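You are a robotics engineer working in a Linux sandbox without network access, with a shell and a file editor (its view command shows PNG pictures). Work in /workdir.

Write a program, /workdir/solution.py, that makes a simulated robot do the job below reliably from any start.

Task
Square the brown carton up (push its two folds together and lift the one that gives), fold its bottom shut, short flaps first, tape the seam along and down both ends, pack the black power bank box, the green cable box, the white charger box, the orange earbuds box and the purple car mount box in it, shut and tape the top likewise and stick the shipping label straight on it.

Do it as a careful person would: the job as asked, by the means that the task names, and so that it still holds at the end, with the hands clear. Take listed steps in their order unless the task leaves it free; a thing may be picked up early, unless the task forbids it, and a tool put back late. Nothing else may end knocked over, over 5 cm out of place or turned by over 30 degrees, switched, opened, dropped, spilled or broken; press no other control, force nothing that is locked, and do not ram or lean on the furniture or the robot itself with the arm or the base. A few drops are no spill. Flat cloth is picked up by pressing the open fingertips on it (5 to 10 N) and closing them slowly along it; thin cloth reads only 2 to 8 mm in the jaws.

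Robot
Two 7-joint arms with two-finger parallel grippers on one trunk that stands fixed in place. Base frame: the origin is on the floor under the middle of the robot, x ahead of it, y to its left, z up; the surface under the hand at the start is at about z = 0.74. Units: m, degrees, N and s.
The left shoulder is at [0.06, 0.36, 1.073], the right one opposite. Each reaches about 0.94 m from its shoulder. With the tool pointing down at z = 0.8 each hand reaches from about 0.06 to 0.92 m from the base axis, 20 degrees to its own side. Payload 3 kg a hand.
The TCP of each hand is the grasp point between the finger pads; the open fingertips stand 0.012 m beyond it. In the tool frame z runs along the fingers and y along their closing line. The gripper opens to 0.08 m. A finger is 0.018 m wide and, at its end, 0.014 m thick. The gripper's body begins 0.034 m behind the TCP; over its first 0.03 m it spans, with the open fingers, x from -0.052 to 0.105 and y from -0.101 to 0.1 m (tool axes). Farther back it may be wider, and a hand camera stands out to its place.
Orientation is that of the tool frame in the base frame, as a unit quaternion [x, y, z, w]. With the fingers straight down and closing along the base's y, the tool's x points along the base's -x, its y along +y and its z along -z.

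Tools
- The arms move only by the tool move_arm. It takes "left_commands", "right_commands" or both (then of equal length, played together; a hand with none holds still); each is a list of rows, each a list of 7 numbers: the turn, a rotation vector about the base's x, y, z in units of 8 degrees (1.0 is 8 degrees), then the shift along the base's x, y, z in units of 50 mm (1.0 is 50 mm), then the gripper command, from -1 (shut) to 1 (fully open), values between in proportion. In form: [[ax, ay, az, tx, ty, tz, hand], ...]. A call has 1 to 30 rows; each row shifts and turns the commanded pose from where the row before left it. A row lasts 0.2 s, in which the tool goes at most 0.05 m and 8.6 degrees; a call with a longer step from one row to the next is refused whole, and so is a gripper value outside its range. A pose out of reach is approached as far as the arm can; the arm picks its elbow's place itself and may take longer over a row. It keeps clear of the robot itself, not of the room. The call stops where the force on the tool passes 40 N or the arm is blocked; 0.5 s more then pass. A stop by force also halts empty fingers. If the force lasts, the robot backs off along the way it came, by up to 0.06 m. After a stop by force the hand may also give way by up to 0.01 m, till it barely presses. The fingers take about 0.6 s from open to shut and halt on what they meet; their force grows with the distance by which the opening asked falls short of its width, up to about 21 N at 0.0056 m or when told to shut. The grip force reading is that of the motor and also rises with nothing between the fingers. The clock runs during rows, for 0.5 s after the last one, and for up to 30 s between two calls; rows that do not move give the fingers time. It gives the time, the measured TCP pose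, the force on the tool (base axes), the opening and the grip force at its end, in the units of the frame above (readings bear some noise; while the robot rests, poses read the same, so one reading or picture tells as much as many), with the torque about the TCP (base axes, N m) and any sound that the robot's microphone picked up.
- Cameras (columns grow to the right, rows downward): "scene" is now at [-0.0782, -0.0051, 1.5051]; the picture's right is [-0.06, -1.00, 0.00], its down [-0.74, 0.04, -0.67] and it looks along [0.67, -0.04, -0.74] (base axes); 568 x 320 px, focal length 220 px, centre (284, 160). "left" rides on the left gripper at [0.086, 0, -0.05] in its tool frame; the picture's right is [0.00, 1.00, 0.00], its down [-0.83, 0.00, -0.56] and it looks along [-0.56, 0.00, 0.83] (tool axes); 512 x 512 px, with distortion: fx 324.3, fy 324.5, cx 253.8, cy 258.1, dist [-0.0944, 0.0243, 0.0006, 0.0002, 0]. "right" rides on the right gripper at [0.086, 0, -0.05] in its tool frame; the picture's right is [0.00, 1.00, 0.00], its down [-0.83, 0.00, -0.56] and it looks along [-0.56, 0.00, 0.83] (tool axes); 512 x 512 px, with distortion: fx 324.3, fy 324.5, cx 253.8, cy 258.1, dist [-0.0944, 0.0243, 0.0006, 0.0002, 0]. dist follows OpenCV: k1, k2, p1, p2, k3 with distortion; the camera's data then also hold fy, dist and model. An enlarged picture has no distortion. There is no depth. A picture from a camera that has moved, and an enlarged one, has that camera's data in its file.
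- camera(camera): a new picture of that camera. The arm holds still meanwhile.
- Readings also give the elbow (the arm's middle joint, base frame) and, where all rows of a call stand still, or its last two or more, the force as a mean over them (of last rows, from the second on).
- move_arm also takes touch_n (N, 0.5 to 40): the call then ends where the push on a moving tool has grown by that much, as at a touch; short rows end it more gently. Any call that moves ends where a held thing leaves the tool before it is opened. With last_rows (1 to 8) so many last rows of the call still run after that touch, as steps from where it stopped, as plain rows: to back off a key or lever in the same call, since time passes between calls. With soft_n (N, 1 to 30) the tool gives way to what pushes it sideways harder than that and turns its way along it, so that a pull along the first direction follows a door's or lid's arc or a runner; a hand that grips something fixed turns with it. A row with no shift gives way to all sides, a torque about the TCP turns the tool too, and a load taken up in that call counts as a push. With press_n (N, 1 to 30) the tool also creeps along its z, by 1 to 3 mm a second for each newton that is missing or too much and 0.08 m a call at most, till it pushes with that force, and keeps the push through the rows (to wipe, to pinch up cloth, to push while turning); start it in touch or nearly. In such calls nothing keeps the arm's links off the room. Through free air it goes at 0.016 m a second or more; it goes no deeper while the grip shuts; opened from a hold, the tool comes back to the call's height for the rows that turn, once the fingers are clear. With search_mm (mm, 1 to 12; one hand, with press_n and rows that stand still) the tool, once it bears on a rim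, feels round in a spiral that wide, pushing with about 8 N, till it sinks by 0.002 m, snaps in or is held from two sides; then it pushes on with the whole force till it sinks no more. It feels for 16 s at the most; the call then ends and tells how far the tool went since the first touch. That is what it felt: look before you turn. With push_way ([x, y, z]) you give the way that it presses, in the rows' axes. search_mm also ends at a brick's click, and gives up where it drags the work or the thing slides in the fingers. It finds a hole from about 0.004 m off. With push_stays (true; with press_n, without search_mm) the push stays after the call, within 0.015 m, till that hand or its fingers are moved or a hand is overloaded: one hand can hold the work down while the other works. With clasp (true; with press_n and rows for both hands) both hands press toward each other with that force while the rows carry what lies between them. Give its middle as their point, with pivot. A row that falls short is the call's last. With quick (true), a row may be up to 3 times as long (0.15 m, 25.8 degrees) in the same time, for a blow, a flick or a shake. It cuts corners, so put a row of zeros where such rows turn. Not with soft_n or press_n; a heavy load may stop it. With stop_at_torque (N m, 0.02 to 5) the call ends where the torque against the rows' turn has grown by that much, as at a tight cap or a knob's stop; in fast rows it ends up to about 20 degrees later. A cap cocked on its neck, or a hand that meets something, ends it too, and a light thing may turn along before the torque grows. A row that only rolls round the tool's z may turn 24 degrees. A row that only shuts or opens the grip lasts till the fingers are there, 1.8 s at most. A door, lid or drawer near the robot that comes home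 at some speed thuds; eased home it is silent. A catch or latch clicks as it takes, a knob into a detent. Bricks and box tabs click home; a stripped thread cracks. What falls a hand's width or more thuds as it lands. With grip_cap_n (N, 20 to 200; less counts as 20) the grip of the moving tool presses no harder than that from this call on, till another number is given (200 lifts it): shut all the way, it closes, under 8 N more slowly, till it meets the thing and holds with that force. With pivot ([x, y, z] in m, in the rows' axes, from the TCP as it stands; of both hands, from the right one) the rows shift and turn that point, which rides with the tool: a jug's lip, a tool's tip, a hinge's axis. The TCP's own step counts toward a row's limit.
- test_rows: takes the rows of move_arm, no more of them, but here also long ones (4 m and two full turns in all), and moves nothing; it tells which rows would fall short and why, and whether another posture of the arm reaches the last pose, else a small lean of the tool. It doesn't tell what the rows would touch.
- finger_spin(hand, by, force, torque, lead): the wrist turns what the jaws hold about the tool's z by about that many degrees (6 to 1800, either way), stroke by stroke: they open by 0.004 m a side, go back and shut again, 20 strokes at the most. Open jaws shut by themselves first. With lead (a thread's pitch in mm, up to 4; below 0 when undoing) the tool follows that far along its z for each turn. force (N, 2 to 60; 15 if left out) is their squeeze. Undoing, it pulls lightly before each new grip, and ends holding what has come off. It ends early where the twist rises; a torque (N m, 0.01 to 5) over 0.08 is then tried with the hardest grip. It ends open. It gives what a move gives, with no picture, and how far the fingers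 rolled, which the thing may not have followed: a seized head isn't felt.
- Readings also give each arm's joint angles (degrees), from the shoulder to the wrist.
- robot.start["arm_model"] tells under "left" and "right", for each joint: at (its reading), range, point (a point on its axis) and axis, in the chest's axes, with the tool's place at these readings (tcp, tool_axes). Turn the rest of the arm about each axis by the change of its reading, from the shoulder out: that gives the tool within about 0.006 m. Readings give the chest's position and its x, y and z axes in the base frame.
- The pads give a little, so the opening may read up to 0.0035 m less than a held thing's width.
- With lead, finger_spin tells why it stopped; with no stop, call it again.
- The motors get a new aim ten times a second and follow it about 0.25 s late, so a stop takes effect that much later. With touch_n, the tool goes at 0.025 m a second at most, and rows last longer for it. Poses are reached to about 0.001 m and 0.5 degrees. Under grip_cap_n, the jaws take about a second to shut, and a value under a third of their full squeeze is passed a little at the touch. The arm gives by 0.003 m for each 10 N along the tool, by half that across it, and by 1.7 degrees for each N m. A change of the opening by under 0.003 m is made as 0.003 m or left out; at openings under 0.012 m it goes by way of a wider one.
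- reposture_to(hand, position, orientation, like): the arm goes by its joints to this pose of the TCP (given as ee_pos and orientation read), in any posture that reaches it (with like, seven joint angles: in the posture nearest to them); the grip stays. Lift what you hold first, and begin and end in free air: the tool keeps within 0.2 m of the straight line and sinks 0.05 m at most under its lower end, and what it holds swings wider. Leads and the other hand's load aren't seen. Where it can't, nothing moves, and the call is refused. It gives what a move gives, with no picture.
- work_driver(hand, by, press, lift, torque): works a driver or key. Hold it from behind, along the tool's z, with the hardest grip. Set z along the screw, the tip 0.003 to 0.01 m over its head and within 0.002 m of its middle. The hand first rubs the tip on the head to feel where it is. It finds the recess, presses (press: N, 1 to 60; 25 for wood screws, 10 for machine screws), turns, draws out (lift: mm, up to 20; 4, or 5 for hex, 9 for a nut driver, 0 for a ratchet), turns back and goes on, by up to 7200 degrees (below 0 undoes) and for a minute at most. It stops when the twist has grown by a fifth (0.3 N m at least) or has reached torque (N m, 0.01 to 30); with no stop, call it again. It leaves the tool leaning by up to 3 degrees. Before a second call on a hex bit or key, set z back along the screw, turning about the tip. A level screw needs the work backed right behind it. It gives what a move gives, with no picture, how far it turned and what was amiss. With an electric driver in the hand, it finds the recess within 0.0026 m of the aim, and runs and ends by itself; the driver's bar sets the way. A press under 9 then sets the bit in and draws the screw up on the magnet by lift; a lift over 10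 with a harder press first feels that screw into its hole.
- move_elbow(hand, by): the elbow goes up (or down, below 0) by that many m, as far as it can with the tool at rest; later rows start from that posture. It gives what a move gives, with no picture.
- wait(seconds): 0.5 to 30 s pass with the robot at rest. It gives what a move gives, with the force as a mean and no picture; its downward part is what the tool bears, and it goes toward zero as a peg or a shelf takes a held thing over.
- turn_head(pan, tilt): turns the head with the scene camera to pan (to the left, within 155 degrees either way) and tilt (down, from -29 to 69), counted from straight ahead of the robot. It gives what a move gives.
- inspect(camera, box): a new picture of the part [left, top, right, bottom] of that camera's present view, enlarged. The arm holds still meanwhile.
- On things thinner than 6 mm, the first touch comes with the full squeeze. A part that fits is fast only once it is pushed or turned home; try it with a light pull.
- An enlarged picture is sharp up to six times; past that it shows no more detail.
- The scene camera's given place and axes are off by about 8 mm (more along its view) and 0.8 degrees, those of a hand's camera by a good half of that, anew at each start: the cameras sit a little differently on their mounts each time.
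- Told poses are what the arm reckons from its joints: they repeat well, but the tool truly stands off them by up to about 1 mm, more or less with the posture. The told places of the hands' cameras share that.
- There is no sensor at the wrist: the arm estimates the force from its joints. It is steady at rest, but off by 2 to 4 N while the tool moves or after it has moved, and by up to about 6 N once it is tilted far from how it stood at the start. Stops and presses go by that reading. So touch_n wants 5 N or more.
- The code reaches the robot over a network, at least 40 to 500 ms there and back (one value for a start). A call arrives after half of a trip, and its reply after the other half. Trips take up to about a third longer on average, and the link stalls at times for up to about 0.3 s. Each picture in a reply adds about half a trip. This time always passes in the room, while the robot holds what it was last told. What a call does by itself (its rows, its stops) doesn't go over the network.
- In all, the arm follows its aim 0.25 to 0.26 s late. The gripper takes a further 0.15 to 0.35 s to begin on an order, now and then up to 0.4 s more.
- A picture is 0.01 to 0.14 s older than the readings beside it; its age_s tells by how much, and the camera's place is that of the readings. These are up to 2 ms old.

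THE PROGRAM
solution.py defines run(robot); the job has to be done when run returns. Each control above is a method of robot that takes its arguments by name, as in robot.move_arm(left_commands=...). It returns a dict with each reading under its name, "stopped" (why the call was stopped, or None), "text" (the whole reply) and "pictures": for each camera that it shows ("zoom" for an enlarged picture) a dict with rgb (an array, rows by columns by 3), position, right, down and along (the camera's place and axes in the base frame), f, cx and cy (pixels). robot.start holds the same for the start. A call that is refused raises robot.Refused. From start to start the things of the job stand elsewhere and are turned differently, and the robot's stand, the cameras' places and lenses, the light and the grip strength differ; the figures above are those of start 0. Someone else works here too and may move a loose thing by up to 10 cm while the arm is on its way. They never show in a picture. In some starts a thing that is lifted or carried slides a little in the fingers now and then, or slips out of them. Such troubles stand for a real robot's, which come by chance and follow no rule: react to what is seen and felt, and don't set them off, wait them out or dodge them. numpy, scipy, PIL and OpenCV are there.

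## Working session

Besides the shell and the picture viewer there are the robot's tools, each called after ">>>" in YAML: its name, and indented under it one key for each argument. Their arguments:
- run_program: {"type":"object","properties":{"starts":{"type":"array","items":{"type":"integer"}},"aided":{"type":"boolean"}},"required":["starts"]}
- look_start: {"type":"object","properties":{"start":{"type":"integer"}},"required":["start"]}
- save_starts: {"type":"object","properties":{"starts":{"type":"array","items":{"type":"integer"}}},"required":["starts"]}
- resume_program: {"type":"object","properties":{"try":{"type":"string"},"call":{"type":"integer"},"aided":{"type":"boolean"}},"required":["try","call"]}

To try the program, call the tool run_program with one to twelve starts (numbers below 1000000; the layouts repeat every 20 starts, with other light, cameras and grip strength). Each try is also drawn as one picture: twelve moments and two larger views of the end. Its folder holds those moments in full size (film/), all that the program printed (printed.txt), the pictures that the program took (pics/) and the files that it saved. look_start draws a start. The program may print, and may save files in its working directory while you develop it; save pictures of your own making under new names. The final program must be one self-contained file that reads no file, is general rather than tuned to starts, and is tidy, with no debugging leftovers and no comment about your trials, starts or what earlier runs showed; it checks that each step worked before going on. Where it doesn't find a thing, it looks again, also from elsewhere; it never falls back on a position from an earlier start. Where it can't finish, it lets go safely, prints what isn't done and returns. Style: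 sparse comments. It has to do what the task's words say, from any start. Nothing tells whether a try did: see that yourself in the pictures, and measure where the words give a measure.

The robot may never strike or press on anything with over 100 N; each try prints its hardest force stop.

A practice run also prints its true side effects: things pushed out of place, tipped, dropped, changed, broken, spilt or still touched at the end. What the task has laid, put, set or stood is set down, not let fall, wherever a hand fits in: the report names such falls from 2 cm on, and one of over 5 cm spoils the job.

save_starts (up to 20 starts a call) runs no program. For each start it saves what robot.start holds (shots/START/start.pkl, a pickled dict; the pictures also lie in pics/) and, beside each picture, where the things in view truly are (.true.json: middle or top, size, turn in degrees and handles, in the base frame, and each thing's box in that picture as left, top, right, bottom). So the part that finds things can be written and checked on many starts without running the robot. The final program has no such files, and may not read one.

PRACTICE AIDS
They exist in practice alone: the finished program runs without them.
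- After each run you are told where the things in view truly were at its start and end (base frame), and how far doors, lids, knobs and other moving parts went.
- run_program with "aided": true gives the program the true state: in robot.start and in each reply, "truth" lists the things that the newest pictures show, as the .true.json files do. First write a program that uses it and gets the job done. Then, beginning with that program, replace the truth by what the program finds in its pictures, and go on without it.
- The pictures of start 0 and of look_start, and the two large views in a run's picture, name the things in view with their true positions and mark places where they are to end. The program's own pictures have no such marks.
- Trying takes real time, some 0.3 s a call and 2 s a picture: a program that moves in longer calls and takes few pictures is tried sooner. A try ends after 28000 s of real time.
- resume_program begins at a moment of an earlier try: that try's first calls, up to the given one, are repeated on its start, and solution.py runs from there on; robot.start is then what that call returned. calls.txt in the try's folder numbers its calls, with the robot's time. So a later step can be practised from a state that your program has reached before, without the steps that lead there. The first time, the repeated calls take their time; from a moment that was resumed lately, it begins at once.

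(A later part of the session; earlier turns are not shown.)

>>> run_program:
  starts: [0]
  aided: true

```text
start 0: the program ran to its end; ended at 11 s after 9 calls; force stops 0; side effects: none; picture: runs/003_start0/film.png
truly, at the start (base frame, m): brown carton middle [0.542, 0.046, 0.742], turned -91.0 degrees; black power bank box middle [0.491, 0.25, 0.762], turned -92.0 degrees; brown carton inside top [0.497, 0.046, 0.818], turned -91.0 degrees; green cable box middle [0.576, 0.361, 0.76], turned -92.0 degrees; white charger box middle [0.609, 0.251, 0.765], turned -90.0 degrees; orange earbuds box middle [0.691, 0.361, 0.763], turned -90.0 degrees; purple car mount box middle [0.706, 0.251, 0.765], turned -88.0 degrees; shipping label middle [0.578, -0.502, 0.815], turned -92.0 degrees; picking mat middle [0.591, 0.306, 0.744], turned -90.0 degrees; brown carton back wall middle [0.538, -0.104, 0.751], turned to 178.0 degrees (shut 90.0, open 0.0); brown carton back bottom flap middle [0.45, -0.103, 0.751], turned to 0.0 degrees (shut 90.0, open 0.0); brown carton back top flap middle [0.627, -0.106, 0.751], turned to 0.0 degrees (shut 90.0, open 0.0); brown carton left bottom flap middle [0.457, 0.082, 0.748], turned to 0.0 degrees (shut 90.0, open 0.0); brown carton front bottom flap middle [0.453, 0.047, 0.742], turned to 0.0 degrees (shut 90.0, open 0.0); brown carton left wall middle [0.542, 0.081, 0.748], turned to 2.0 degrees (shut 90.0, open 0.0); brown carton front top flap middle [0.63, 0.044, 0.742], turned to 0.0 degrees (shut 90.0, open 0.0)
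truly, at the end (base frame, m): black power bank box middle [0.491, 0.25, 0.762], turned -92.0 degrees; brown carton inside top [0.497, 0.046, 0.818], turned -91.0 degrees; green cable box middle [0.576, 0.361, 0.76], turned -92.0 degrees; white charger box middle [0.609, 0.251, 0.765], turned -90.0 degrees; orange earbuds box middle [0.691, 0.361, 0.763], turned -90.0 degrees; purple car mount box middle [0.706, 0.251, 0.765], turned -88.0 degrees; shipping label middle [0.578, -0.502, 0.815], turned -92.0 degrees; label feeder middle [0.604, -0.503, 0.777], turned -92.0 degrees; red tape gun middle [0.6, -0.319, 0.769], turned 11.0 degrees; picking mat middle [0.591, 0.306, 0.744], turned -90.0 degrees; brown carton right top flap middle [0.623, -0.141, 0.744], turned to -0.0 degrees (shut 90.0, open 0.0); brown carton back wall middle [0.538, -0.104, 0.751], turned to 178.0 degrees (shut 90.0, open 0.0); brown carton back bottom flap middle [0.45, -0.103, 0.751], turned to 0.0 degrees (shut 90.0, open 0.0); brown carton left bottom flap middle [0.457, 0.082, 0.748], turned to 0.0 degrees (shut 90.0, open 0.0)
truly, parts that move: brown carton back wall turns from 90 (shut) to 0 (open) degrees: 178 at the start, 178 to 178 on the way, 178 at the end; brown carton back bottom flap turns from 90 (shut) to 0 (open) degrees: 0 at the start, 0 to 0 on the way, 0 at the end; brown carton back top flap turns from 90 (shut) to 0 (open) degrees: 0 at the start, 0 to 0 on the way, 0 at the end; brown carton left bottom flap turns from 90 (shut) to 0 (open) degrees: 0 at the start, 0 to 0 on the way, 0 at the end; brown carton front bottom flap turns from 90 (shut) to 0 (open) degrees: 0 at the start, 0 to 0 on the way, 0 at the end; brown carton left wall turns from 90 (shut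) to 0 (open) degrees: 2 at the start, 2 to 2 on the way, 2 at the end; brown carton front top flap turns from 90 (shut) to 0 (open) degrees: 0 at the start, 0 to 0 on the way, 0 at the end; brown carton left top flap turns from 90 (shut) to 0 (open) degrees: 0 at the start, 0 to 0 on the way, 0 at the end
pan, tilt: [-3.4, 47.9] []
time: 6.8
left_ee_pos: [0.4703, 0.3604, 1.1009]
left_orientation: [0.0, 1.0, -0.002, 0.003]
left_contact_force: [2.0, -0.5, -0.4]
left_moment: [0.04, 0.18, -0.06]
left_finger_gap: 0.08
left_grasp_force: 0.1
left_joint angles: [-2.6, -25.7, 2.2, 140.5, 1.3, 64.8, -1.2]
left_elbow: [-0.0019, 0.3539, 1.394]
right_ee_pos: [0.5499, -0.3001, 1.1998]
right_orientation: [0.0, 1.0, 0.0, 0.0]
right_contact_force: [0.1, -0.2, -0.8]
right_moment: [-0.25, 0.0, 0.1]
right_finger_gap: 0.08
right_grasp_force: 0.1
right_joint angles: [12.7, -12.4, -5.1, 113.4, -1.1, 79.0, 7.9]
right_elbow: [0.0739, -0.3641, 1.3991]
left joints allow a turn about the tool's z of: [260.0, -170.0]
chest position: [0.0002, -0.0002, 1.0731]
chest axes: [[1.0, 0.0001, -0.0001], [-0.0001, 1.0, 0.0002], [0.0001, -0.0002, 1.0]]
head pan, tilt: [-3.4, 47.9] []
time: 8.6
left_ee_pos: [0.4701, 0.3613, 1.1006]
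left_orientation: [-0.001, 1.0, 0.0, 0.002]
left_contact_force: [2.9, -1.1, 0.7]
left_moment: [0.1, 0.38, -0.02]
left_finger_gap: 0.08
left_grasp_force: 0.1
left_joint angles: [-2.6, -25.5, 2.2, 140.3, 1.0, 65.0, -1.0]
left_elbow: [-0.0019, 0.3539, 1.394]
right_ee_pos: [0.4996, -0.33, 0.9507]
right_orientation: [0.0, 1.0, 0.0, 0.0]
right_contact_force: [0.4, 0.3, 0.1]
right_moment: [-0.17, 0.12, 0.02]
right_finger_gap: 0.08
right_grasp_force: 0.1
right_joint angles: [10.6, -7.4, -6.7, 147.0, -1.3, 40.4, 4.9]
right_elbow: [0.1021, -0.3621, 1.3971]
right joints allow a turn about the tool's z of: [110.0, -220.0]
chest position: [-0.0001, 0.0001, 1.0731]
chest axes: [[1.0, 0.0, 0.0001], [0.0, 1.0, -0.0001], [-0.0001, 0.0001, 1.0]]
head pan, tilt: [-3.4, 47.9] []
time: 10.3
left_ee_pos: [0.4704, 0.3614, 1.1004]
left_orientation: [-0.001, 1.0, 0.0, 0.002]
left_contact_force: [2.0, -0.7, 1.1]
left_moment: [0.06, 0.15, 0.03]
left_finger_gap: 0.08
left_grasp_force: 0.0
left_joint angles: [-2.6, -25.5, 2.2, 140.3, 1.0, 65.0, -1.0]
left_elbow: [-0.0019, 0.3539, 1.394]
right_ee_pos: [0.5003, -0.4996, 0.9493]
right_orientation: [-0.001, 1.0, 0.002, 0.0]
right_contact_force: [0.4, 0.6, 0.0]
right_moment: [-0.25, 0.05, 0.03]
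right_finger_gap: 0.08
right_grasp_force: 0.0
right_joint angles: [0.7, -4.0, -18.4, 143.1, -1.7, 40.8, -16.5]
right_elbow: [0.1161, -0.385, 1.3942]
right joints allow a turn about the tool's z of: [130.0, -190.0]
chest position: [0.0001, 0.0002, 1.0731]
chest axes: [[1.0, -0.0001, 0.0], [0.0001, 1.0, -0.0002], [0.0, 0.0002, 1.0]]
head pan, tilt: [-3.4, 47.9] []
```

```bash
cd /workdir/runs/003_start0; ls -R . | head -60; head -c 3500 printed.txt; cat calls.txt; cat pics/*zoom*.json
```

```text
.:
calls.txt
film
film.png
pics
printed.txt
solution.py

./film:
00_0s.png
01_0s.png
02_0s.png
03_7s.png
04_7s.png
05_7s.png
06_7s.png
07_7s.png
08_7s.png
09_11s.png
10_11s.png
11_11s.png

./pics:
000_left.json
000_left.png
000_right.json
000_right.png
000_scene.json
000_scene.png
002_zoom.json
002_zoom.png
004_left.json
004_left.png
008_right.json
008_right.png
010_right.json
010_right.png
['Refused', 'start']
[{'name': 'brown carton', 'centre': [0.542, 0.046, 0.742], 'size': [0.22, 0.101, 0.004], 'yaw': -91.0, 'tilt': 0, 'foot_top_z': [0.74, 0.743]}, {'name': 'black power bank box', 'centre': [0.491, 0.25, 0.762], 'size': [0.056, 0.1, 0.028], 'yaw': -92.0, 'tilt': 0, 'foot_top_z': [0.748, 0.776]}, {'name': 'brown carton inside', 'top': [0.497, 0.046, 0.818], 'size': [0.208, 0.138], 'yaw': -91.0}, {'name': 'green cable box', 'centre': [0.576, 0.361, 0.76], 'size': [0.042, 0.1, 0.024], 'yaw': -92.0, 'tilt': 0, 'foot_top_z': [0.748, 0.772]}, {'name': 'white charger box', 'centre': [0.609, 0.251, 0.765], 'size': [0.052, 0.07, 0.034], 'yaw': -90.0, 'tilt': 0, 'foot_top_z': [0.748, 0.782]}, {'name': 'orange earbuds box', 'centre': [0.691, 0.361, 0.763], 'size': [0.052, 0.052, 0.03], 'yaw': -90.0, 'tilt': 0, 'foot_top_z': [0.748, 0.778]}, {'name': 'purple car mount box', 'centre': [0.706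, 0.251, 0.765], 'size': [0.05, 0.062, 0.034], 'yaw': -88.0, 'tilt': 0, 'foot_top_z': [0.748, 0.782]}, {'name': 'shipping label', 'centre': [0.578, -0.502, 0.815], 'size': [0.076, 0.114, 0.0], 'yaw': -92.0, 'tilt': 0, 'foot_top_z': [0.814, 0.816]}, {'name': 'picking mat', 'centre': [0.591, 0.306, 0.744], 'size': [0.23, 0.33, 0.008], 'yaw': -90.0, 'tilt': 0, 'foot_top_z': [0.74, 0.748]}, {'name': 'brown carton back wall', 'centre': [0.538, -0.104, 0.751], 'moves': 'turns', 'axis': [-1.0, 0.02, 0.0], 'pivot': [0.536, -0.214, 0.749], 'now': 178.0, 'shut_open': [90.0, 0.0]}, {'name': 'brown carton back bottom flap', 'centre': [0.45, -0.103, 0.751], 'handles': [[0.419, -0.138, 0.751]], 'moves': 'turns', 'axis': [-0.02, -1.0, 0.0], 'pivot': [0.488, -0.103, 0.751], 'now': 0.0, 'shut_open': [90.0, 0.0]}, {'name': 'brown carton back top flap', 'centre': [0.627, -0.106, 0.751], 'handles': [[0.657, -0.107, 0.751]], 'moves': 'turns', 'axis': [0.02, 1.0, 0.0], 'pivot': [0.589, -0.105, 0.751], 'now': 0.0, 'shut_open': [90.0, 0.0]}, {'name': 'brown carton left bottom flap', 'centre': [0.457, 0.082, 0.748], 'handles': [[0.427, 0.059, 0.749]], 'moves': 'turns', 'axis': [-0.02, -1.0, 0.03], 'pivot': [0.496, 0.082, 0.748], 'now': 0.0, 'shut_open': [90.0, 0.0]}, {'name': 'brown carton front bottom flap', 'centre': [0.453, 0.047, 0.742], 'handles': [[0.424, 0.084, 0.742]], 'moves': 'turns', 'axis': [0.02, 1.0, 0.0], 'pivot': [0.491, 0.047, 0.742], 'now': 0.0, 'shut_open': [90.0, 0.0]}, {'name': 'brown carton left wall', 'centre': [0.542, 0.081, 0.748], 'moves': 'turns', 'axis': [-1.0, 0.02, 0.0], 'pivot': [0.541, 0.006, 0.749], 'now': 2.0, 'shut_open': [90.0, 0.0]}, {'name': 'brown carton front top flap', 'centre': [0.63, 0.044, 0.742], 'handles': [[0.66, 0.043, 0.742]], 'moves': 'turns', 'axis':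 [-0.02, -1.0, 0.0], 'pivot': [0.592, 0.044, 0.742], 'now': 0.0, 'shut_open': [90.0, 0.0]}]
time: 1.8
left_ee_pos: [0.4728, 0.3623, 0.9996]
left_orientation: [0.0, 1.0, 0.0, 0.0]
left_contact_force: [1.6, -0.6, 0.9]
left_moment: [0.01, 0.03, 0.02]
left_finger_gap: 0.08
left_grasp_force: 0.0
left_joint angles: [-2.9,1 1.8 s move_arm
2 1.9 s inspect
3 4.3 s move_arm
4 4.4 s camera
5 6.8 s move_arm
6 8.6 s move_arm
7 8.8 s camera
8 10.3 s move_arm
9 10.5 s camera
{"position": [-0.0782, -0.0053, 1.5051], "right": [-0.0597, -0.9982, -0.0001], "down": [-0.7408, 0.0444, -0.6702], "along": [0.6691, -0.04, -0.7421], "f": 881.5, "cx": 310.0, "cy": 380.0, "age_s": 0.053}
```

View /workdir/runs/003_start0/pics/004_left.png

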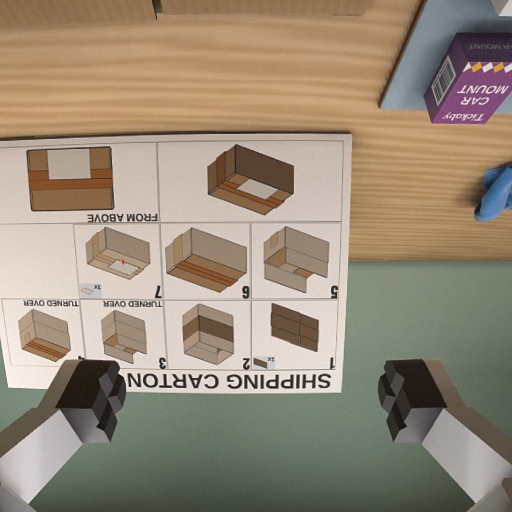

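View /workdir/runs/003_start0/pics/008_right.png

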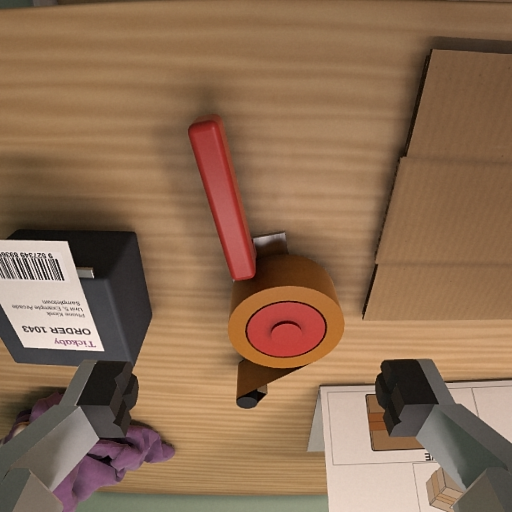

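View /workdir/runs/003_start0/film.png

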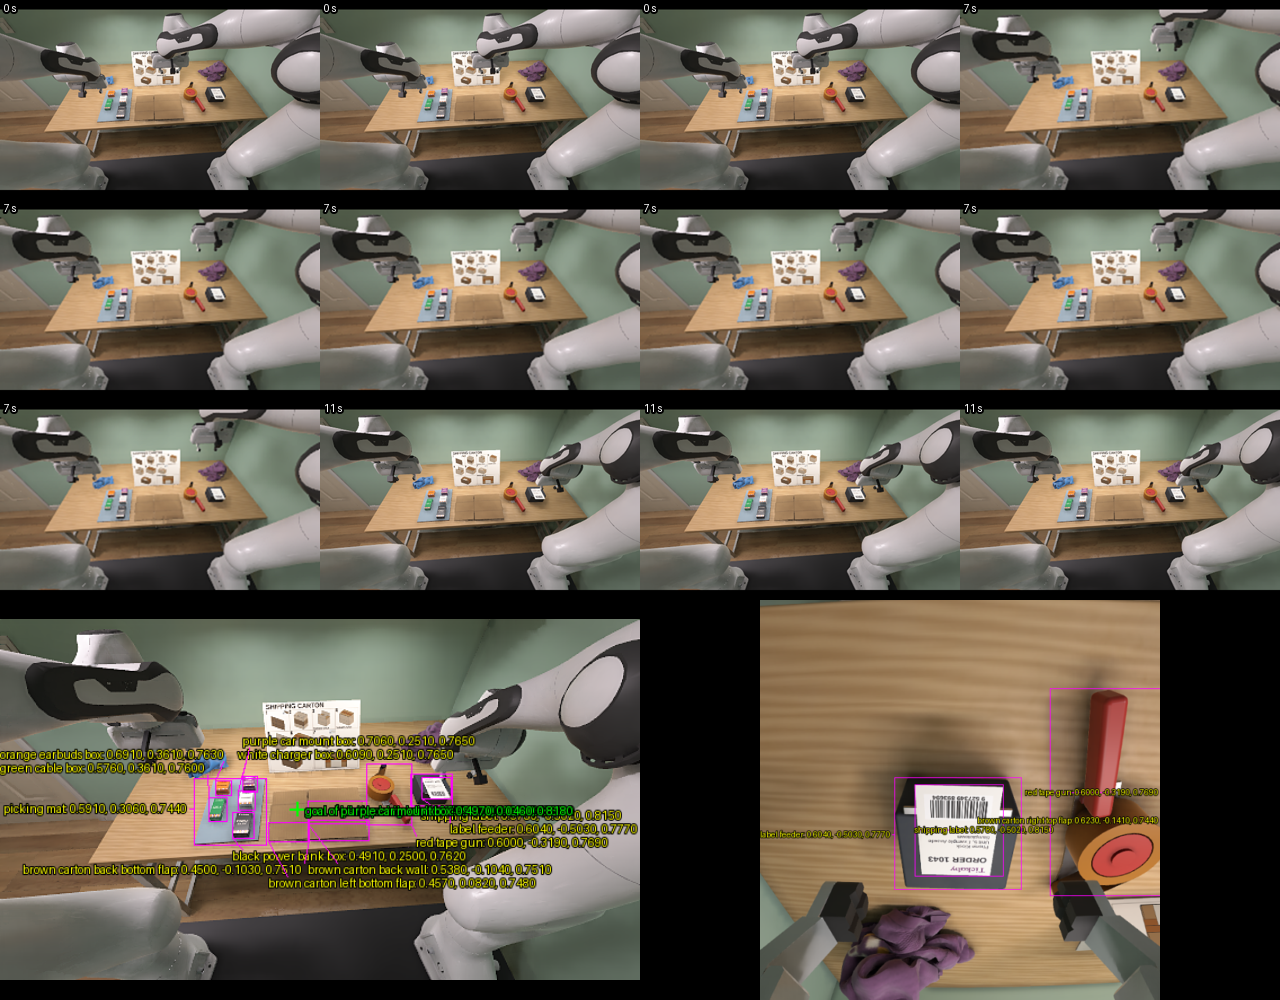

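```bash
cd /workdir; mkdir -p dev; cat > dev/base0.py <<'E'
import numpy as np, os, sys
from scipy.spatial.transform import Rotation as R
from PIL import Image
D=R.from_quat([0,1,0,0])
def rot(ax,a): return R.from_euler(ax,a,degrees=True)
class B:
    def __init__(s,robot): s.robot=robot; s.r=robot.start; s.g={'left':1,'right':1}
    def pose(s,h): return np.array(s.r[h+'_ee_pos']), R.from_quat(s.r[h+'_orientation'])
    def go(s,h,p,q=None,g=None,**k):
        p0,q0=s.pose(h)
        if q is None: q=q0
        if g is not None: s.g[h]=g
        d=np.array(p)-p0; w=(q*q0.inv()).as_rotvec(degrees=True)
        n=int(max(1,np.ceil(np.linalg.norm(d)/0.045),np.ceil(np.linalg.norm(w)/8)))
        s.r=s.robot.move_arm(**{h+'_commands':[list(w/n/8)+list(d/n/0.05)+[s.g[h]]]*n},**k)
        p1,q1=s.pose(h)
        print(h,np.round(p,4),'err',np.round(p1-p,4),round((q*q1.inv()).magnitude()*57.3,2),s.r['stopped'],s.r[h+'_joint angles'])
    def lookat(s,h,cam,target,up):
        # camera position, target, picture-down hint
        cam=np.array(cam,float); a=np.array(target)-cam; a/=np.linalg.norm(a)
        dn=np.array(up,float); dn-=a*(dn@a); dn/=np.linalg.norm(dn); r=np.cross(dn,a)
        M=np.array([[0,1,0],[-.827,0,-.562],[-.562,0,.827]])
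        q=R.from_matrix(np.array([r,dn,a]).T@M)
        s.go(h,cam-q.apply([0.086,0,-0.05]),q)
    def shot(s,cam,name,box=None):
        r=s.robot.camera(camera=cam) if box is None else s.robot.inspect(camera=cam,box=box)
        p=list(r['pictures'].values())[0]
        Image.fromarray(p['rgb']).save(name+'.png'); return p
E
cat > solution.py <<'E'
import sys; sys.path.insert(0,'/workdir/dev')
from base0 import *
def run(robot):
    b=B(robot)
    b.go('right',[0.5,-0.35,1.1],D)
    b.lookat('left',[0.55,0.0,1.05],[0.88,-0.03,0.85],[1,0,1])
    b.shot('left','leaf'); b.shot('left','leafz',[96,106,416,426])
    b.shot('left','leafz1',[96,106,256,266]);b.shot('left','leafz2',[256,106,416,266])
    b.shot('left','leafz3',[96,246,256,406]);b.shot('left','leafz4',[256,246,416,406])
    b.go('left',[0.47,0.36,1.1],D)
    b.lookat('right',[0.62,-0.31,1.08],[0.62,-0.31,0.74],[1,0,0])
    b.shot('right','guntop',[86,86,426,426])
    b.lookat('right',[0.62,-0.05,0.93],[0.62,-0.31,0.77],[0,-1,1])
    b.shot('right','gunL',[86,86,426,426])
    b.go('right',[0.5,-0.35,1.1],D)
    b.lookat('right',[0.62,-0.50,1.0],[0.62,-0.31,0.77],[0,1,1])
    b.shot('right','gunR',[86,86,426,426])
    b.go('right',[0.4,-0.45,1.0],D)
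    b.lookat('right',[0.35,-0.40,0.92],[0.58,-0.50,0.8],[1,0,1])
    b.shot('right','feed',[136,136,376,376])
    b.go('right',[0.4,-0.2,1.0],D)
    b.lookat('right',[0.25,-0.05,0.86],[0.45,-0.05,0.75],[1,0,1])
    b.shot('right','cart')
E
```

```text
(no output)
```

>>> run_program:
  starts: [0]

```text
start 0: the program ran to its end; ended at 38 s after 22 calls; force stops 0; side effects: none; picture: runs/004_start0/film.png
truly, at the start (base frame, m): brown carton middle [0.542, 0.046, 0.742], turned -91.0 degrees; black power bank box middle [0.491, 0.25, 0.762], turned -92.0 degrees; brown carton inside top [0.497, 0.046, 0.818], turned -91.0 degrees; green cable box middle [0.576, 0.361, 0.76], turned -92.0 degrees; white charger box middle [0.609, 0.251, 0.765], turned -90.0 degrees; orange earbuds box middle [0.691, 0.361, 0.763], turned -90.0 degrees; purple car mount box middle [0.706, 0.251, 0.765], turned -88.0 degrees; shipping label middle [0.578, -0.502, 0.815], turned -92.0 degrees; picking mat middle [0.591, 0.306, 0.744], turned -90.0 degrees; brown carton back wall middle [0.538, -0.104, 0.751], turned to 178.0 degrees (shut 90.0, open 0.0); brown carton back bottom flap middle [0.45, -0.103, 0.751], turned to 0.0 degrees (shut 90.0, open 0.0); brown carton back top flap middle [0.627, -0.106, 0.751], turned to 0.0 degrees (shut 90.0, open 0.0); brown carton left bottom flap middle [0.457, 0.082, 0.748], turned to 0.0 degrees (shut 90.0, open 0.0); brown carton front bottom flap middle [0.453, 0.047, 0.742], turned to 0.0 degrees (shut 90.0, open 0.0); brown carton left wall middle [0.542, 0.081, 0.748], turned to 2.0 degrees (shut 90.0, open 0.0); brown carton front top flap middle [0.63, 0.044, 0.742], turned to 0.0 degrees (shut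 90.0, open 0.0)
truly, at the end (base frame, m): brown carton middle [0.542, 0.046, 0.742], turned -91.0 degrees; black power bank box middle [0.491, 0.25, 0.762], turned -92.0 degrees; brown carton inside top [0.497, 0.046, 0.818], turned -91.0 degrees; green cable box middle [0.576, 0.361, 0.76], turned -92.0 degrees; white charger box middle [0.609, 0.251, 0.765], turned -90.0 degrees; orange earbuds box middle [0.691, 0.361, 0.763], turned -90.0 degrees; purple car mount box middle [0.706, 0.251, 0.765], turned -88.0 degrees; shipping label middle [0.578, -0.502, 0.815], turned -92.0 degrees; brown carton back bottom flap middle [0.45, -0.103, 0.751], turned to 0.0 degrees (shut 90.0, open 0.0); brown carton right bottom flap middle [0.453, -0.138, 0.744], turned to -0.0 degrees (shut 90.0, open 0.0); brown carton front bottom flap middle [0.453, 0.047, 0.742], turned to 0.0 degrees (shut 90.0, open 0.0); brown carton left bottom flap middle [0.457, 0.082, 0.748], turned to 0.0 degrees (shut 90.0, open 0.0); brown carton back wall middle [0.538, -0.104, 0.751], turned to 178.0 degrees (shut 90.0, open 0.0); brown carton left wall middle [0.542, 0.081, 0.748], turned to 2.0 degrees (shut 90.0, open 0.0); brown carton back top flap middle [0.627, -0.106, 0.751], turned to 0.0 degrees (shut 90.0, open 0.0); brown carton front top flap middle [0.63, 0.044, 0.742], turned to 0.0 degrees (shut 90.0, open 0.0)
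truly, parts that move: brown carton back wall turns from 90 (shut) to 0 (open) degrees: 178 at the start, 178 to 178 on the way, 178 at the end; brown carton back bottom flap turns from 90 (shut) to 0 (open) degrees: 0 at the start, 0 to 0 on the way, 0 at the end; brown carton back top flap turns from 90 (shut) to 0 (open) degrees: 0 at the start, 0 to 0 on the way, 0 at the end; brown carton left bottom flap turns from 90 (shut) to 0 (open) degrees: 0 at the start, 0 to 0 on the way, 0 at the end; brown carton front bottom flap turns from 90 (shut) to 0 (open) degrees: 0 at the start, 0 to 0 on the way, 0 at the end; brown carton left wall turns from 90 (shut) to 0 (open) degrees: 2 at the start, 2 to 2 on the way, 2 at the end; brown carton front top flap turns from 90 (shut) to 0 (open) degrees: 0 at the start, 0 to 0 on the way, 0 at the end; brown carton left top flap turns from 90 (shut) to 0 (open) degrees: 0 at the start, 0 to 0 on the way, 0 at the end
right [ 0.5  -0.35  1.1 ] err [0.0002 0.0007 0.0004] 0.0 None [10.4, -20.1, -8.3, 135.4, -3.1, 64.6, 4.0]
left [ 0.6488 -0.0061  1.0404] err [ 0.0004  0.0016 -0.    ] 0.1 None [16.2, 17.9, 17.8, 107.5, -26.0, 34.7, 48.4]
left [0.47 0.36 1.1 ] err [-0.0003 -0.0018  0.001 ] 0.2 None [-1.7, -25.6, 1.7, 140.3, 1.0, 65.2, -0.4]
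right [ 0.663  -0.31    0.9903] err [-0.0013 -0.0017  0.0001] 0.33 None [8.8, 38.2, -7.2, 73.0, 5.5, 103.5, 1.2]
right [ 0.62   -0.1489  0.9196] err [-0.0005 -0.0001 -0.0004] 0.29 None [59.8, 30.1, -37.2, 107.7, -5.2, 58.3, 118.2]
right [ 0.5  -0.35  1.1 ] err [0.001  0.0022 0.0004] 0.0 None [55.3, -30.2, -47.4, 134.2, -23.4, 69.0, 20.8]
right [ 0.62   -0.4097  0.9583] err [-0.0009 -0.0015  0.001 ] 0.4 None [102.7, -37.3, -103.4, 120.3, -38.0, 56.8, -70.2]
right [ 0.4  -0.45  1.  ] err [-0.0008  0.0003 -0.0006] 0.26 None [29.6, -40.9, -45.6, 157.7, -33.4, 58.0, 11.2]
right [ 0.4455 -0.4278  0.9184] err [-0.0001 -0.0004  0.0003] 0.28 None [13.7, -14.3, -28.7, 162.2, -91.3, 20.4, 81.6]
right [ 0.4 -0.2  1. ] err [-0.0003  0.0016  0.0006] 0.28 None [52.2, -27.4, -27.3, 154.7, -15.7, 51.3, 37.4]
right [ 0.3493 -0.05    0.8545] err [ 0.0008 -0.0013 -0.0009] 0.33 None [-38.8, -43.4, 111.4, 152.9, 77.1, 13.6, 5.3]
```

```bash
cd /workdir; cat > dev/mont.py <<'E'
import sys
from PIL import Image, ImageDraw
# usage: mont.py out cols width files...   (suffix :r rotates 180)
out,cols,w=sys.argv[1],int(sys.argv[2]),int(sys.argv[3]); fs=sys.argv[4:]
ims=[]
for f in fs:
    r=f.endswith(':r'); f=f[:-2] if r else f
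    i=Image.open(f).convert('RGB')
    if r: i=i.rotate(180)
    i=i.resize((w,int(i.height*w/i.width)),Image.LANCZOS); ImageDraw.Draw(i).text((3,3),f.split('/')[-1],fill=(255,255,0)); ims.append(i)
h=max(i.height for i in ims)
W=Image.new('RGB',(w*cols,h*((len(ims)+cols-1)//cols)))
for k,i in enumerate(ims): W.paste(i,(w*(k%cols),h*(k//cols)))
W.save(out)
E
cd runs/004_start0; python3 -c "
from PIL import Image;import glob
for f in glob.glob('*.png'): print(f,Image.open(f).size)"; python3 ../../dev/mont.py ../../tmp/m.png 2 700 leafz4.png:r leafz3.png:r leafz2.png:r leafz1.png:r;  python3 ../../dev/mont.py ../../tmp/m2.png 2 700 guntop.png gunL.png:r gunR.png:r feed.png:r
```

```text
guntop.png (512, 512)
leafz3.png (512, 512)
leaf.png (512, 512)
gunL.png (512, 512)
feed.png (512, 512)
leafz1.png (512, 512)
leafz.png (512, 512)
leafz2.png (512, 512)
gunR.png (512, 512)
leafz4.png (512, 512)
cart.png (512, 512)
film.png (1280, 1000)
```

View /workdir/tmp/m.png

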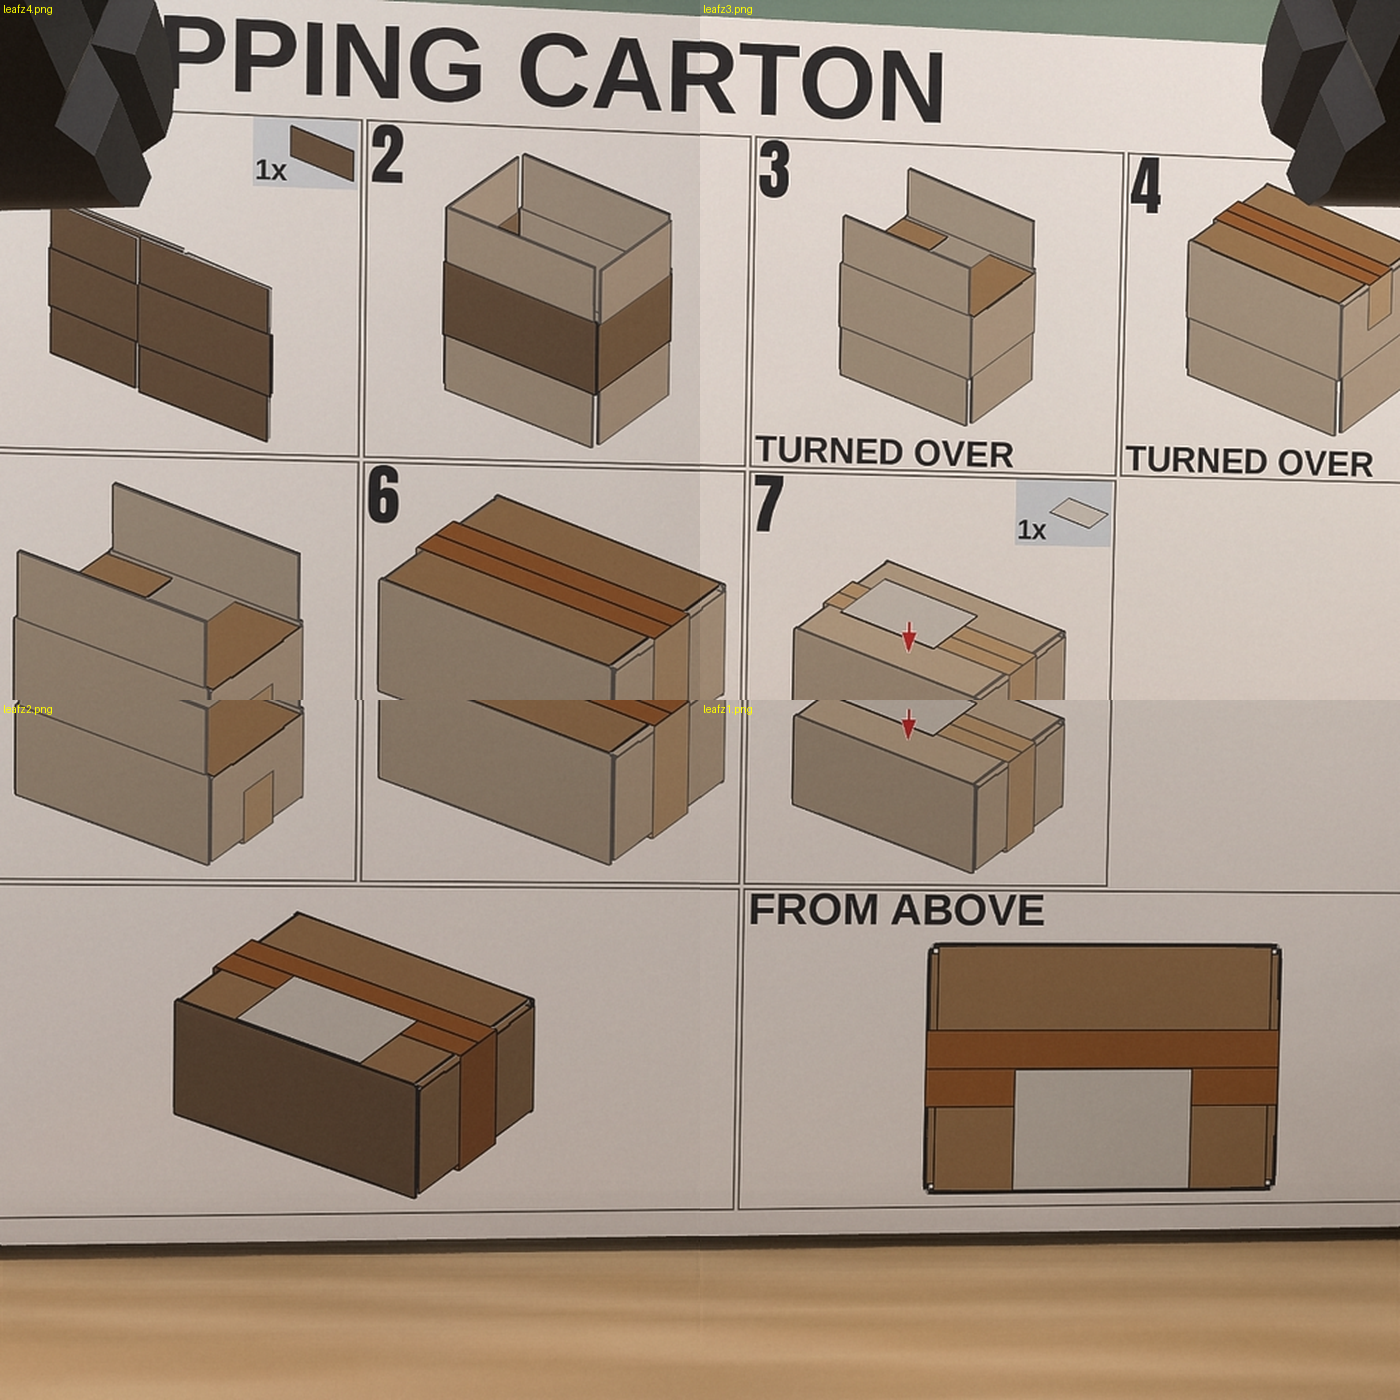

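View /workdir/tmp/m2.png

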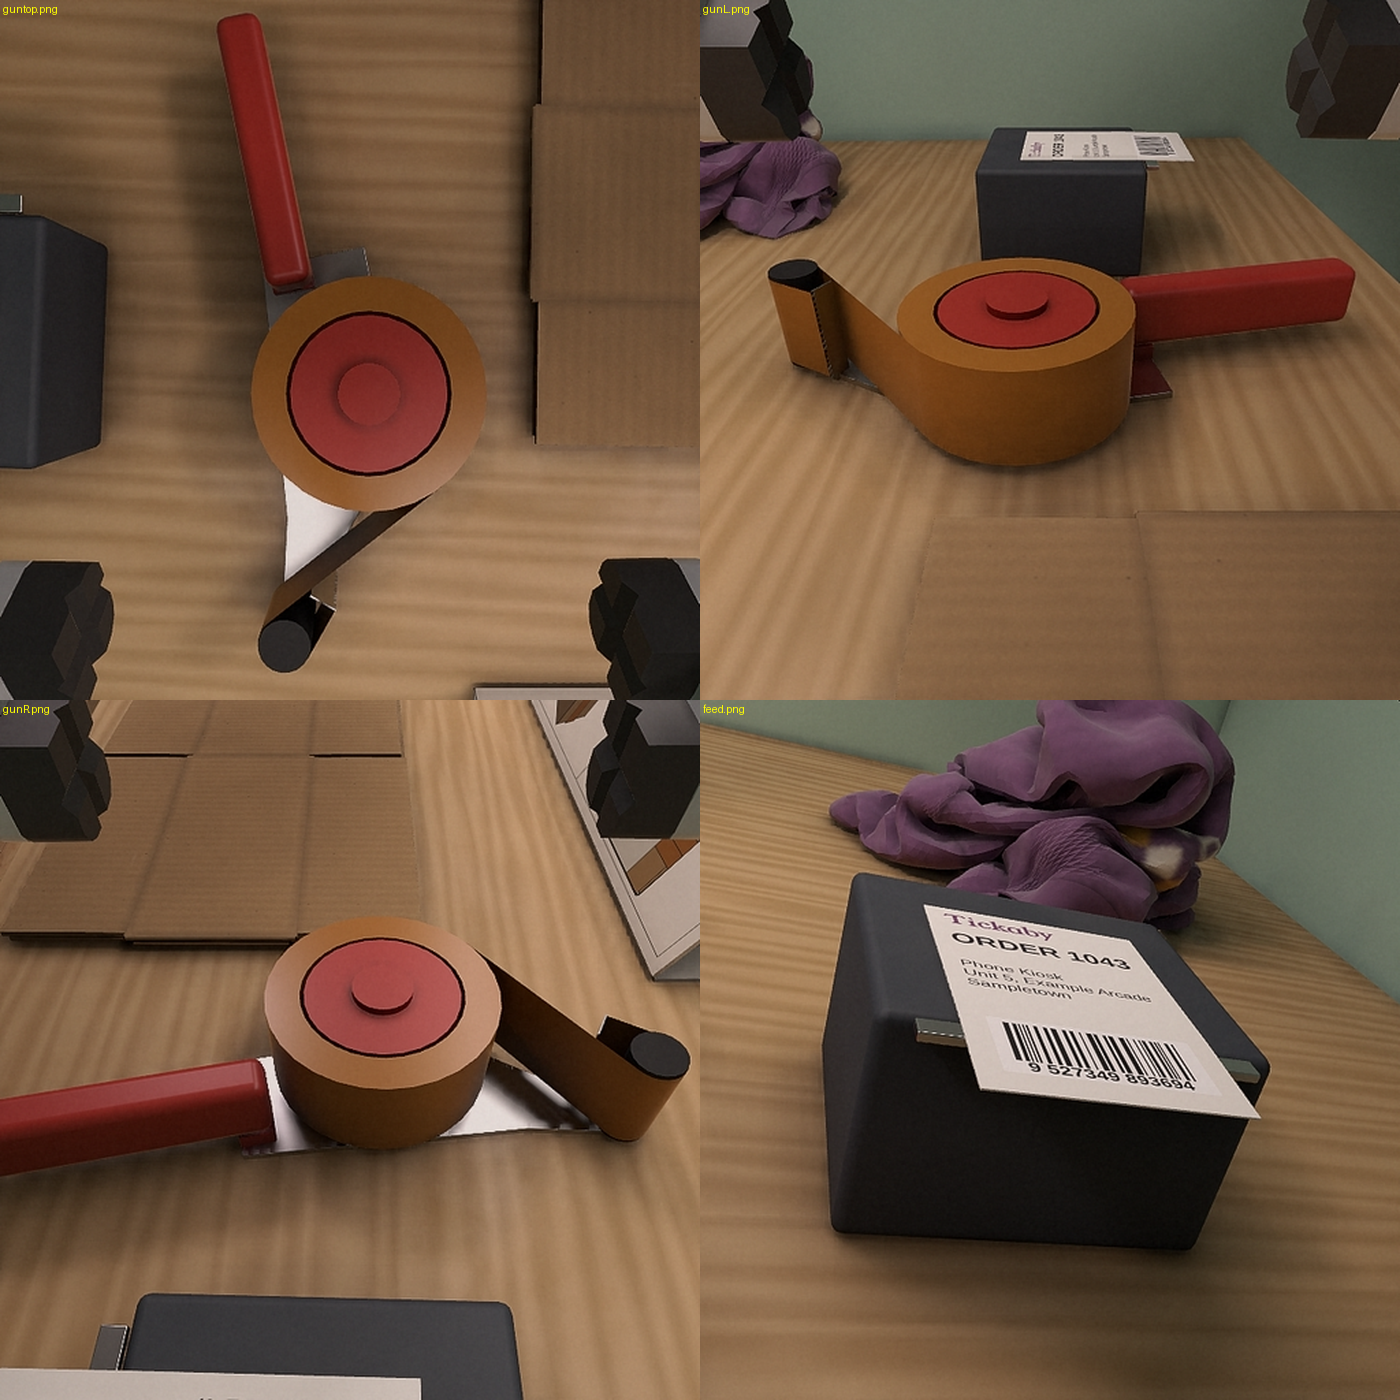

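View /workdir/runs/004_start0/cart.png

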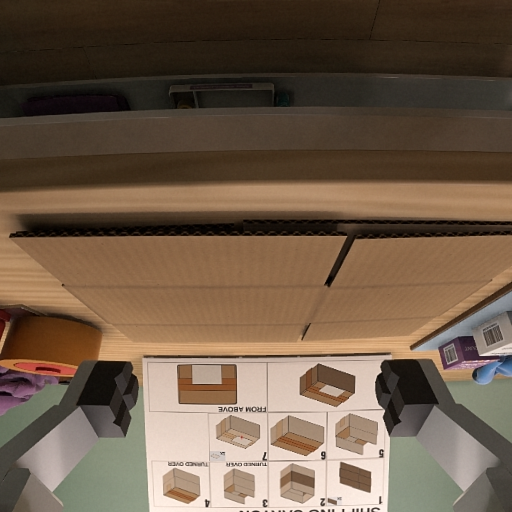

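```bash
cd /workdir; python3 -c "import matplotlib" ; pip list 2>/dev/null | head -40; cat > solution.py <<'E'
import sys,time,pickle; sys.path.insert(0,'/workdir/dev')
from base0 import *
def run(robot):
    b=B(robot); P={}
    b.go('right',[0.5,-0.15,1.0],D)
    b.lookat('left',[0.47,0.25,1.04],[0.47,-0.15,1.04],[0,0,1])
    P['h1']=b.shot('left','h1',[126,126,386,386]),b.pose('right')
    b.go('right',[0.5,-0.15,1.0],rot('z',90)*D)
    P['h2']=b.shot('left','h2',[126,126,386,386]),b.pose('right')
    b.go('right',[0.5,-0.15,1.0],rot('z',90)*D,g=-1)
    b.go('right',[0.5,-0.15,1.0],rot('z',90)*D,g=-1)
    P['h3']=b.shot('left','h3',[196,176,316,296]),b.pose('right')
    b.go('left',[0.47,0.36,1.1],D)
    b.go('right',[0.5,-0.3,1.0],D,g=1)
    b.lookat('right',[0.725,-0.315,0.98],[0.725,-0.315,0.74],[1,0,0])
    P['g1']=b.shot('right','g1',[186,186,326,326])
    b.lookat('right',[0.60,-0.325,1.08],[0.60,-0.325,0.74],[1,0,0])
    P['g2']=b.shot('right','g2',[76,76,436,436])
    b.lookat('right',[0.70,-0.15,0.90],[0.73,-0.315,0.77],[0,-1,1])
    P['g3']=b.shot('right','g3',[186,186,326,326])
    pickle.dump(P,open('P.pkl','wb'))
    b.go('right',[0.45,-0.25,0.9],D,g=-1)
    b.go('right',[0.42,-0.26,0.77],D,g=-1)
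    for i in range(14):
        t=time.time()
        r=robot.move_arm(right_commands=[[0,0,0,0,0,-0.002/0.05,-1]])
        print(i,r['time'],r['right_ee_pos'],r['right_contact_force'],r['stopped'],round(time.time()-t,2))
    for i in range(3):
        r=robot.move_arm(right_commands=[[0,0,0,0,0,0,-1]]*2)
        print(i,r['time'],r['right_ee_pos'],r['right_contact_force'],r['stopped'])
    r=robot.move_arm(left_commands=[[0,0,0,0,0,0.2,1]]*2)
    print(i,r['time'],r['right_ee_pos'],r['right_contact_force'],r['stopped'])
    r=robot.move_arm(right_commands=[[0,0,0,0,0,0.2,-1]]*2)
    print(r['text'])
    print(robot.test_rows(right_commands=[[0,0,0,12,0,0,-1]]))
E
```

```text
Traceback (most recent call last):
  File "<string>", line 1, in <module>
    import matplotlib
ModuleNotFoundError: No module named 'matplotlib'
```

>>> run_program:
  starts: [0]

```text
start 0: the program ran to its end; ended at 49 s after 38 calls; force stops 0; side effects: none; picture: runs/005_start0/film.png
truly, at the start (base frame, m): brown carton middle [0.542, 0.046, 0.742], turned -91.0 degrees; black power bank box middle [0.491, 0.25, 0.762], turned -92.0 degrees; brown carton inside top [0.497, 0.046, 0.818], turned -91.0 degrees; green cable box middle [0.576, 0.361, 0.76], turned -92.0 degrees; white charger box middle [0.609, 0.251, 0.765], turned -90.0 degrees; orange earbuds box middle [0.691, 0.361, 0.763], turned -90.0 degrees; purple car mount box middle [0.706, 0.251, 0.765], turned -88.0 degrees; shipping label middle [0.578, -0.502, 0.815], turned -92.0 degrees; picking mat middle [0.591, 0.306, 0.744], turned -90.0 degrees; brown carton back wall middle [0.538, -0.104, 0.751], turned to 178.0 degrees (shut 90.0, open 0.0); brown carton back bottom flap middle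 [0.45, -0.103, 0.751], turned to 0.0 degrees (shut 90.0, open 0.0); brown carton back top flap middle [0.627, -0.106, 0.751], turned to 0.0 degrees (shut 90.0, open 0.0); brown carton left bottom flap middle [0.457, 0.082, 0.748], turned to 0.0 degrees (shut 90.0, open 0.0); brown carton front bottom flap middle [0.453, 0.047, 0.742], turned to 0.0 degrees (shut 90.0, open 0.0); brown carton left wall middle [0.542, 0.081, 0.748], turned to 2.0 degrees (shut 90.0, open 0.0); brown carton front top flap middle [0.63, 0.044, 0.742], turned to 0.0 degrees (shut 90.0, open 0.0)
truly, at the end (base frame, m): brown carton middle [0.542, 0.046, 0.742], turned -91.0 degrees; black power bank box middle [0.491, 0.25, 0.762], turned -92.0 degrees; brown carton inside top [0.497, 0.046, 0.818], turned -91.0 degrees; green cable box middle [0.576, 0.361, 0.76], turned -92.0 degrees; white charger box middle [0.609, 0.251, 0.765], turned -90.0 degrees; orange earbuds box middle [0.691, 0.361, 0.763], turned -90.0 degrees; purple car mount box middle [0.706, 0.251, 0.765], turned -88.0 degrees; shipping label middle [0.578, -0.502, 0.815], turned -92.0 degrees; brown carton right bottom flap middle [0.453, -0.138, 0.744], turned to -0.0 degrees (shut 90.0, open 0.0); brown carton back bottom flap middle [0.45, -0.103, 0.751], turned to 0.0 degrees (shut 90.0, open 0.0); brown carton right wall middle [0.538, -0.14, 0.744], turned to 2.0 degrees (shut 90.0, open 0.0); brown carton back wall middle [0.538, -0.104, 0.751], turned to 178.0 degrees (shut 90.0, open 0.0); red tape gun middle [0.6, -0.319, 0.769], turned 11.0 degrees; brown carton back top flap middle [0.627, -0.106, 0.751], turned to 0.0 degrees (shut 90.0, open 0.0); label feeder middle [0.604, -0.503, 0.777], turned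 -92.0 degrees; brown carton front bottom flap middle [0.453, 0.047, 0.742], turned to 0.0 degrees (shut 90.0, open 0.0)
truly, parts that move: brown carton back wall turns from 90 (shut) to 0 (open) degrees: 178 at the start, 178 to 178 on the way, 178 at the end; brown carton back bottom flap turns from 90 (shut) to 0 (open) degrees: 0 at the start, 0 to 0 on the way, 0 at the end; brown carton back top flap turns from 90 (shut) to 0 (open) degrees: 0 at the start, 0 to 0 on the way, 0 at the end; brown carton left bottom flap turns from 90 (shut) to 0 (open) degrees: 0 at the start, 0 to 0 on the way, 0 at the end; brown carton front bottom flap turns from 90 (shut) to 0 (open) degrees: 0 at the start, 0 to 0 on the way, 0 at the end; brown carton left wall turns from 90 (shut) to 0 (open) degrees: 2 at the start, 2 to 2 on the way, 2 at the end; brown carton front top flap turns from 90 (shut) to 0 (open) degrees: 0 at the start, 0 to 0 on the way, 0 at the end; brown carton right top flap turns from 90 (shut) to 0 (open) degrees: -0 at the start, -0 to -0 on the way, -0 at the end
 0.65 None [35.5, 34.6, -24.9, 104.7, -6.8, 40.3, 105.5]
right [ 0.45 -0.25  0.9 ] err [-0.0001  0.0009 -0.0016] 0.58 None [26.6, -5.6, -11.0, 155.4, -2.5, 29.8, 17.3]
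right [ 0.42 -0.26  0.77] err [-0.0001  0.      0.0006] 0.41 None [22.3, 16.5, -3.9, 157.9, 12.1, 6.1, 6.7]
0 30.8 [0.42, -0.2602, 0.7687] [-0.5, 0.0, -0.2] None 1.5
1 31.7 [0.42, -0.2601, 0.7667] [-0.8, 0.0, -0.4] None 1.46
2 32.5 [0.4199, -0.2603, 0.7645] [-0.6, 0.5, -0.5] None 0.83
3 33.4 [0.4201, -0.2599, 0.7625] [-0.4, 0.7, -0.5] None 0.79
4 34.2 [0.4199, -0.2601, 0.7609] [-0.2, 0.8, -0.4] None 0.88
5 35.1 [0.4201, -0.2603, 0.7585] [-0.1, 0.8, -0.5] None 0.93
6 36.0 [0.4197, -0.26, 0.7566] [-0.7, 1.2, -0.2] None 1.02
7 36.9 [0.4201, -0.2602, 0.7548] [-0.3, 0.9, -0.5] None 1.44
8 37.7 [0.4201, -0.2603, 0.7527] [-0.6, 1.0, -0.2] None 0.83
9 38.5 [0.4201, -0.2602, 0.7524] [-1.7, 0.9, 4.4] None 1.12
10 39.4 [0.42, -0.2602, 0.7523] [-3.4, 0.1, 11.9] None 1.25
11 40.4 [0.42, -0.2602, 0.7523] [-5.1, -0.5, 17.6] None 1.48
12 41.2 [0.42, -0.2602, 0.7523] [-6.5, -1.0, 23.1] None 1.17
13 42.1 [0.42, -0.2602, 0.7523] [-7.7, -1.4, 28.2] None 2.14
0 43.2 [0.42, -0.2602, 0.7523] [-7.9, -1.5, 28.9] None
1 44.2 [0.42, -0.2602, 0.7523] [-7.8, -1.6, 29.0] None
2 45.3 [0.42, -0.2602, 0.7523] [-7.8, -1.5, 28.8] None
2 47.1 [0.4201, -0.2602, 0.7523] [-8.1, -1.5, 29.1] None
time: 48.4
left_ee_pos: [0.4708, 0.3597, 1.12]
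left_orientation: [0.003, 1.0, 0.0, 0.001]
left_contact_force: [-0.3, -0.8, 1.5]
left_moment: [0.1, -0.15, -0.1]
left_finger_gap: 0.08
left_grasp_force: 0.1
left_joint angles: [-3.4, -26.1, 3.0, 137.9, 1.4, 68.0, -1.5]
left_elbow: [-0.0048, 0.3519, 1.3929]
right_ee_pos: [0.4197, -0.2604, 0.762]
right_orientation: [0.002, 1.0, 0.0, -0.002]
right_contact_force: [-0.6, 0.3, -1.6]
right_moment: [-0.18, -0.05, -0.04]
right_finger_gap: 0.0
right_grasp_force: 12.4
right_joint angles: [21.2, 18.5, -2.7, 157.6, 12.7, 4.3, 6.2]
right_elbow: [0.2281, -0.2991, 1.3471]
right joints allow a turn about the tool's z of: [150.0, -270.0]
chest position: [0.0001, 0.0001, 1.0729]
chest axes: [[1.0, 0.0, 0.0], [0.0, 1.0, 0.0], [0.0, 0.0, 1.0]]
head pan, tilt: [-3.4, 47.9]
{'stopped': None, 'text': 'right hand would fall short: row 1 (row 1: the arm is stretched; short by 0.167 m and 0.0 degrees; no clear posture reaches the last pose from here)', 'right hand would fall short': 'row 1 (row 1: the arm is stretched; short by 0.167 m and 0.0 degrees; no clear posture reaches the last pose from here)', 'pictures': {}}
```

```bash
cd /workdir/runs/005_start0; python3 ../../dev/mont.py ../../tmp/m.png 3 512 h1.png:r h2.png:r h3.png:r g1.png g2.png g3.png:r
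```

```text
(no output)
```

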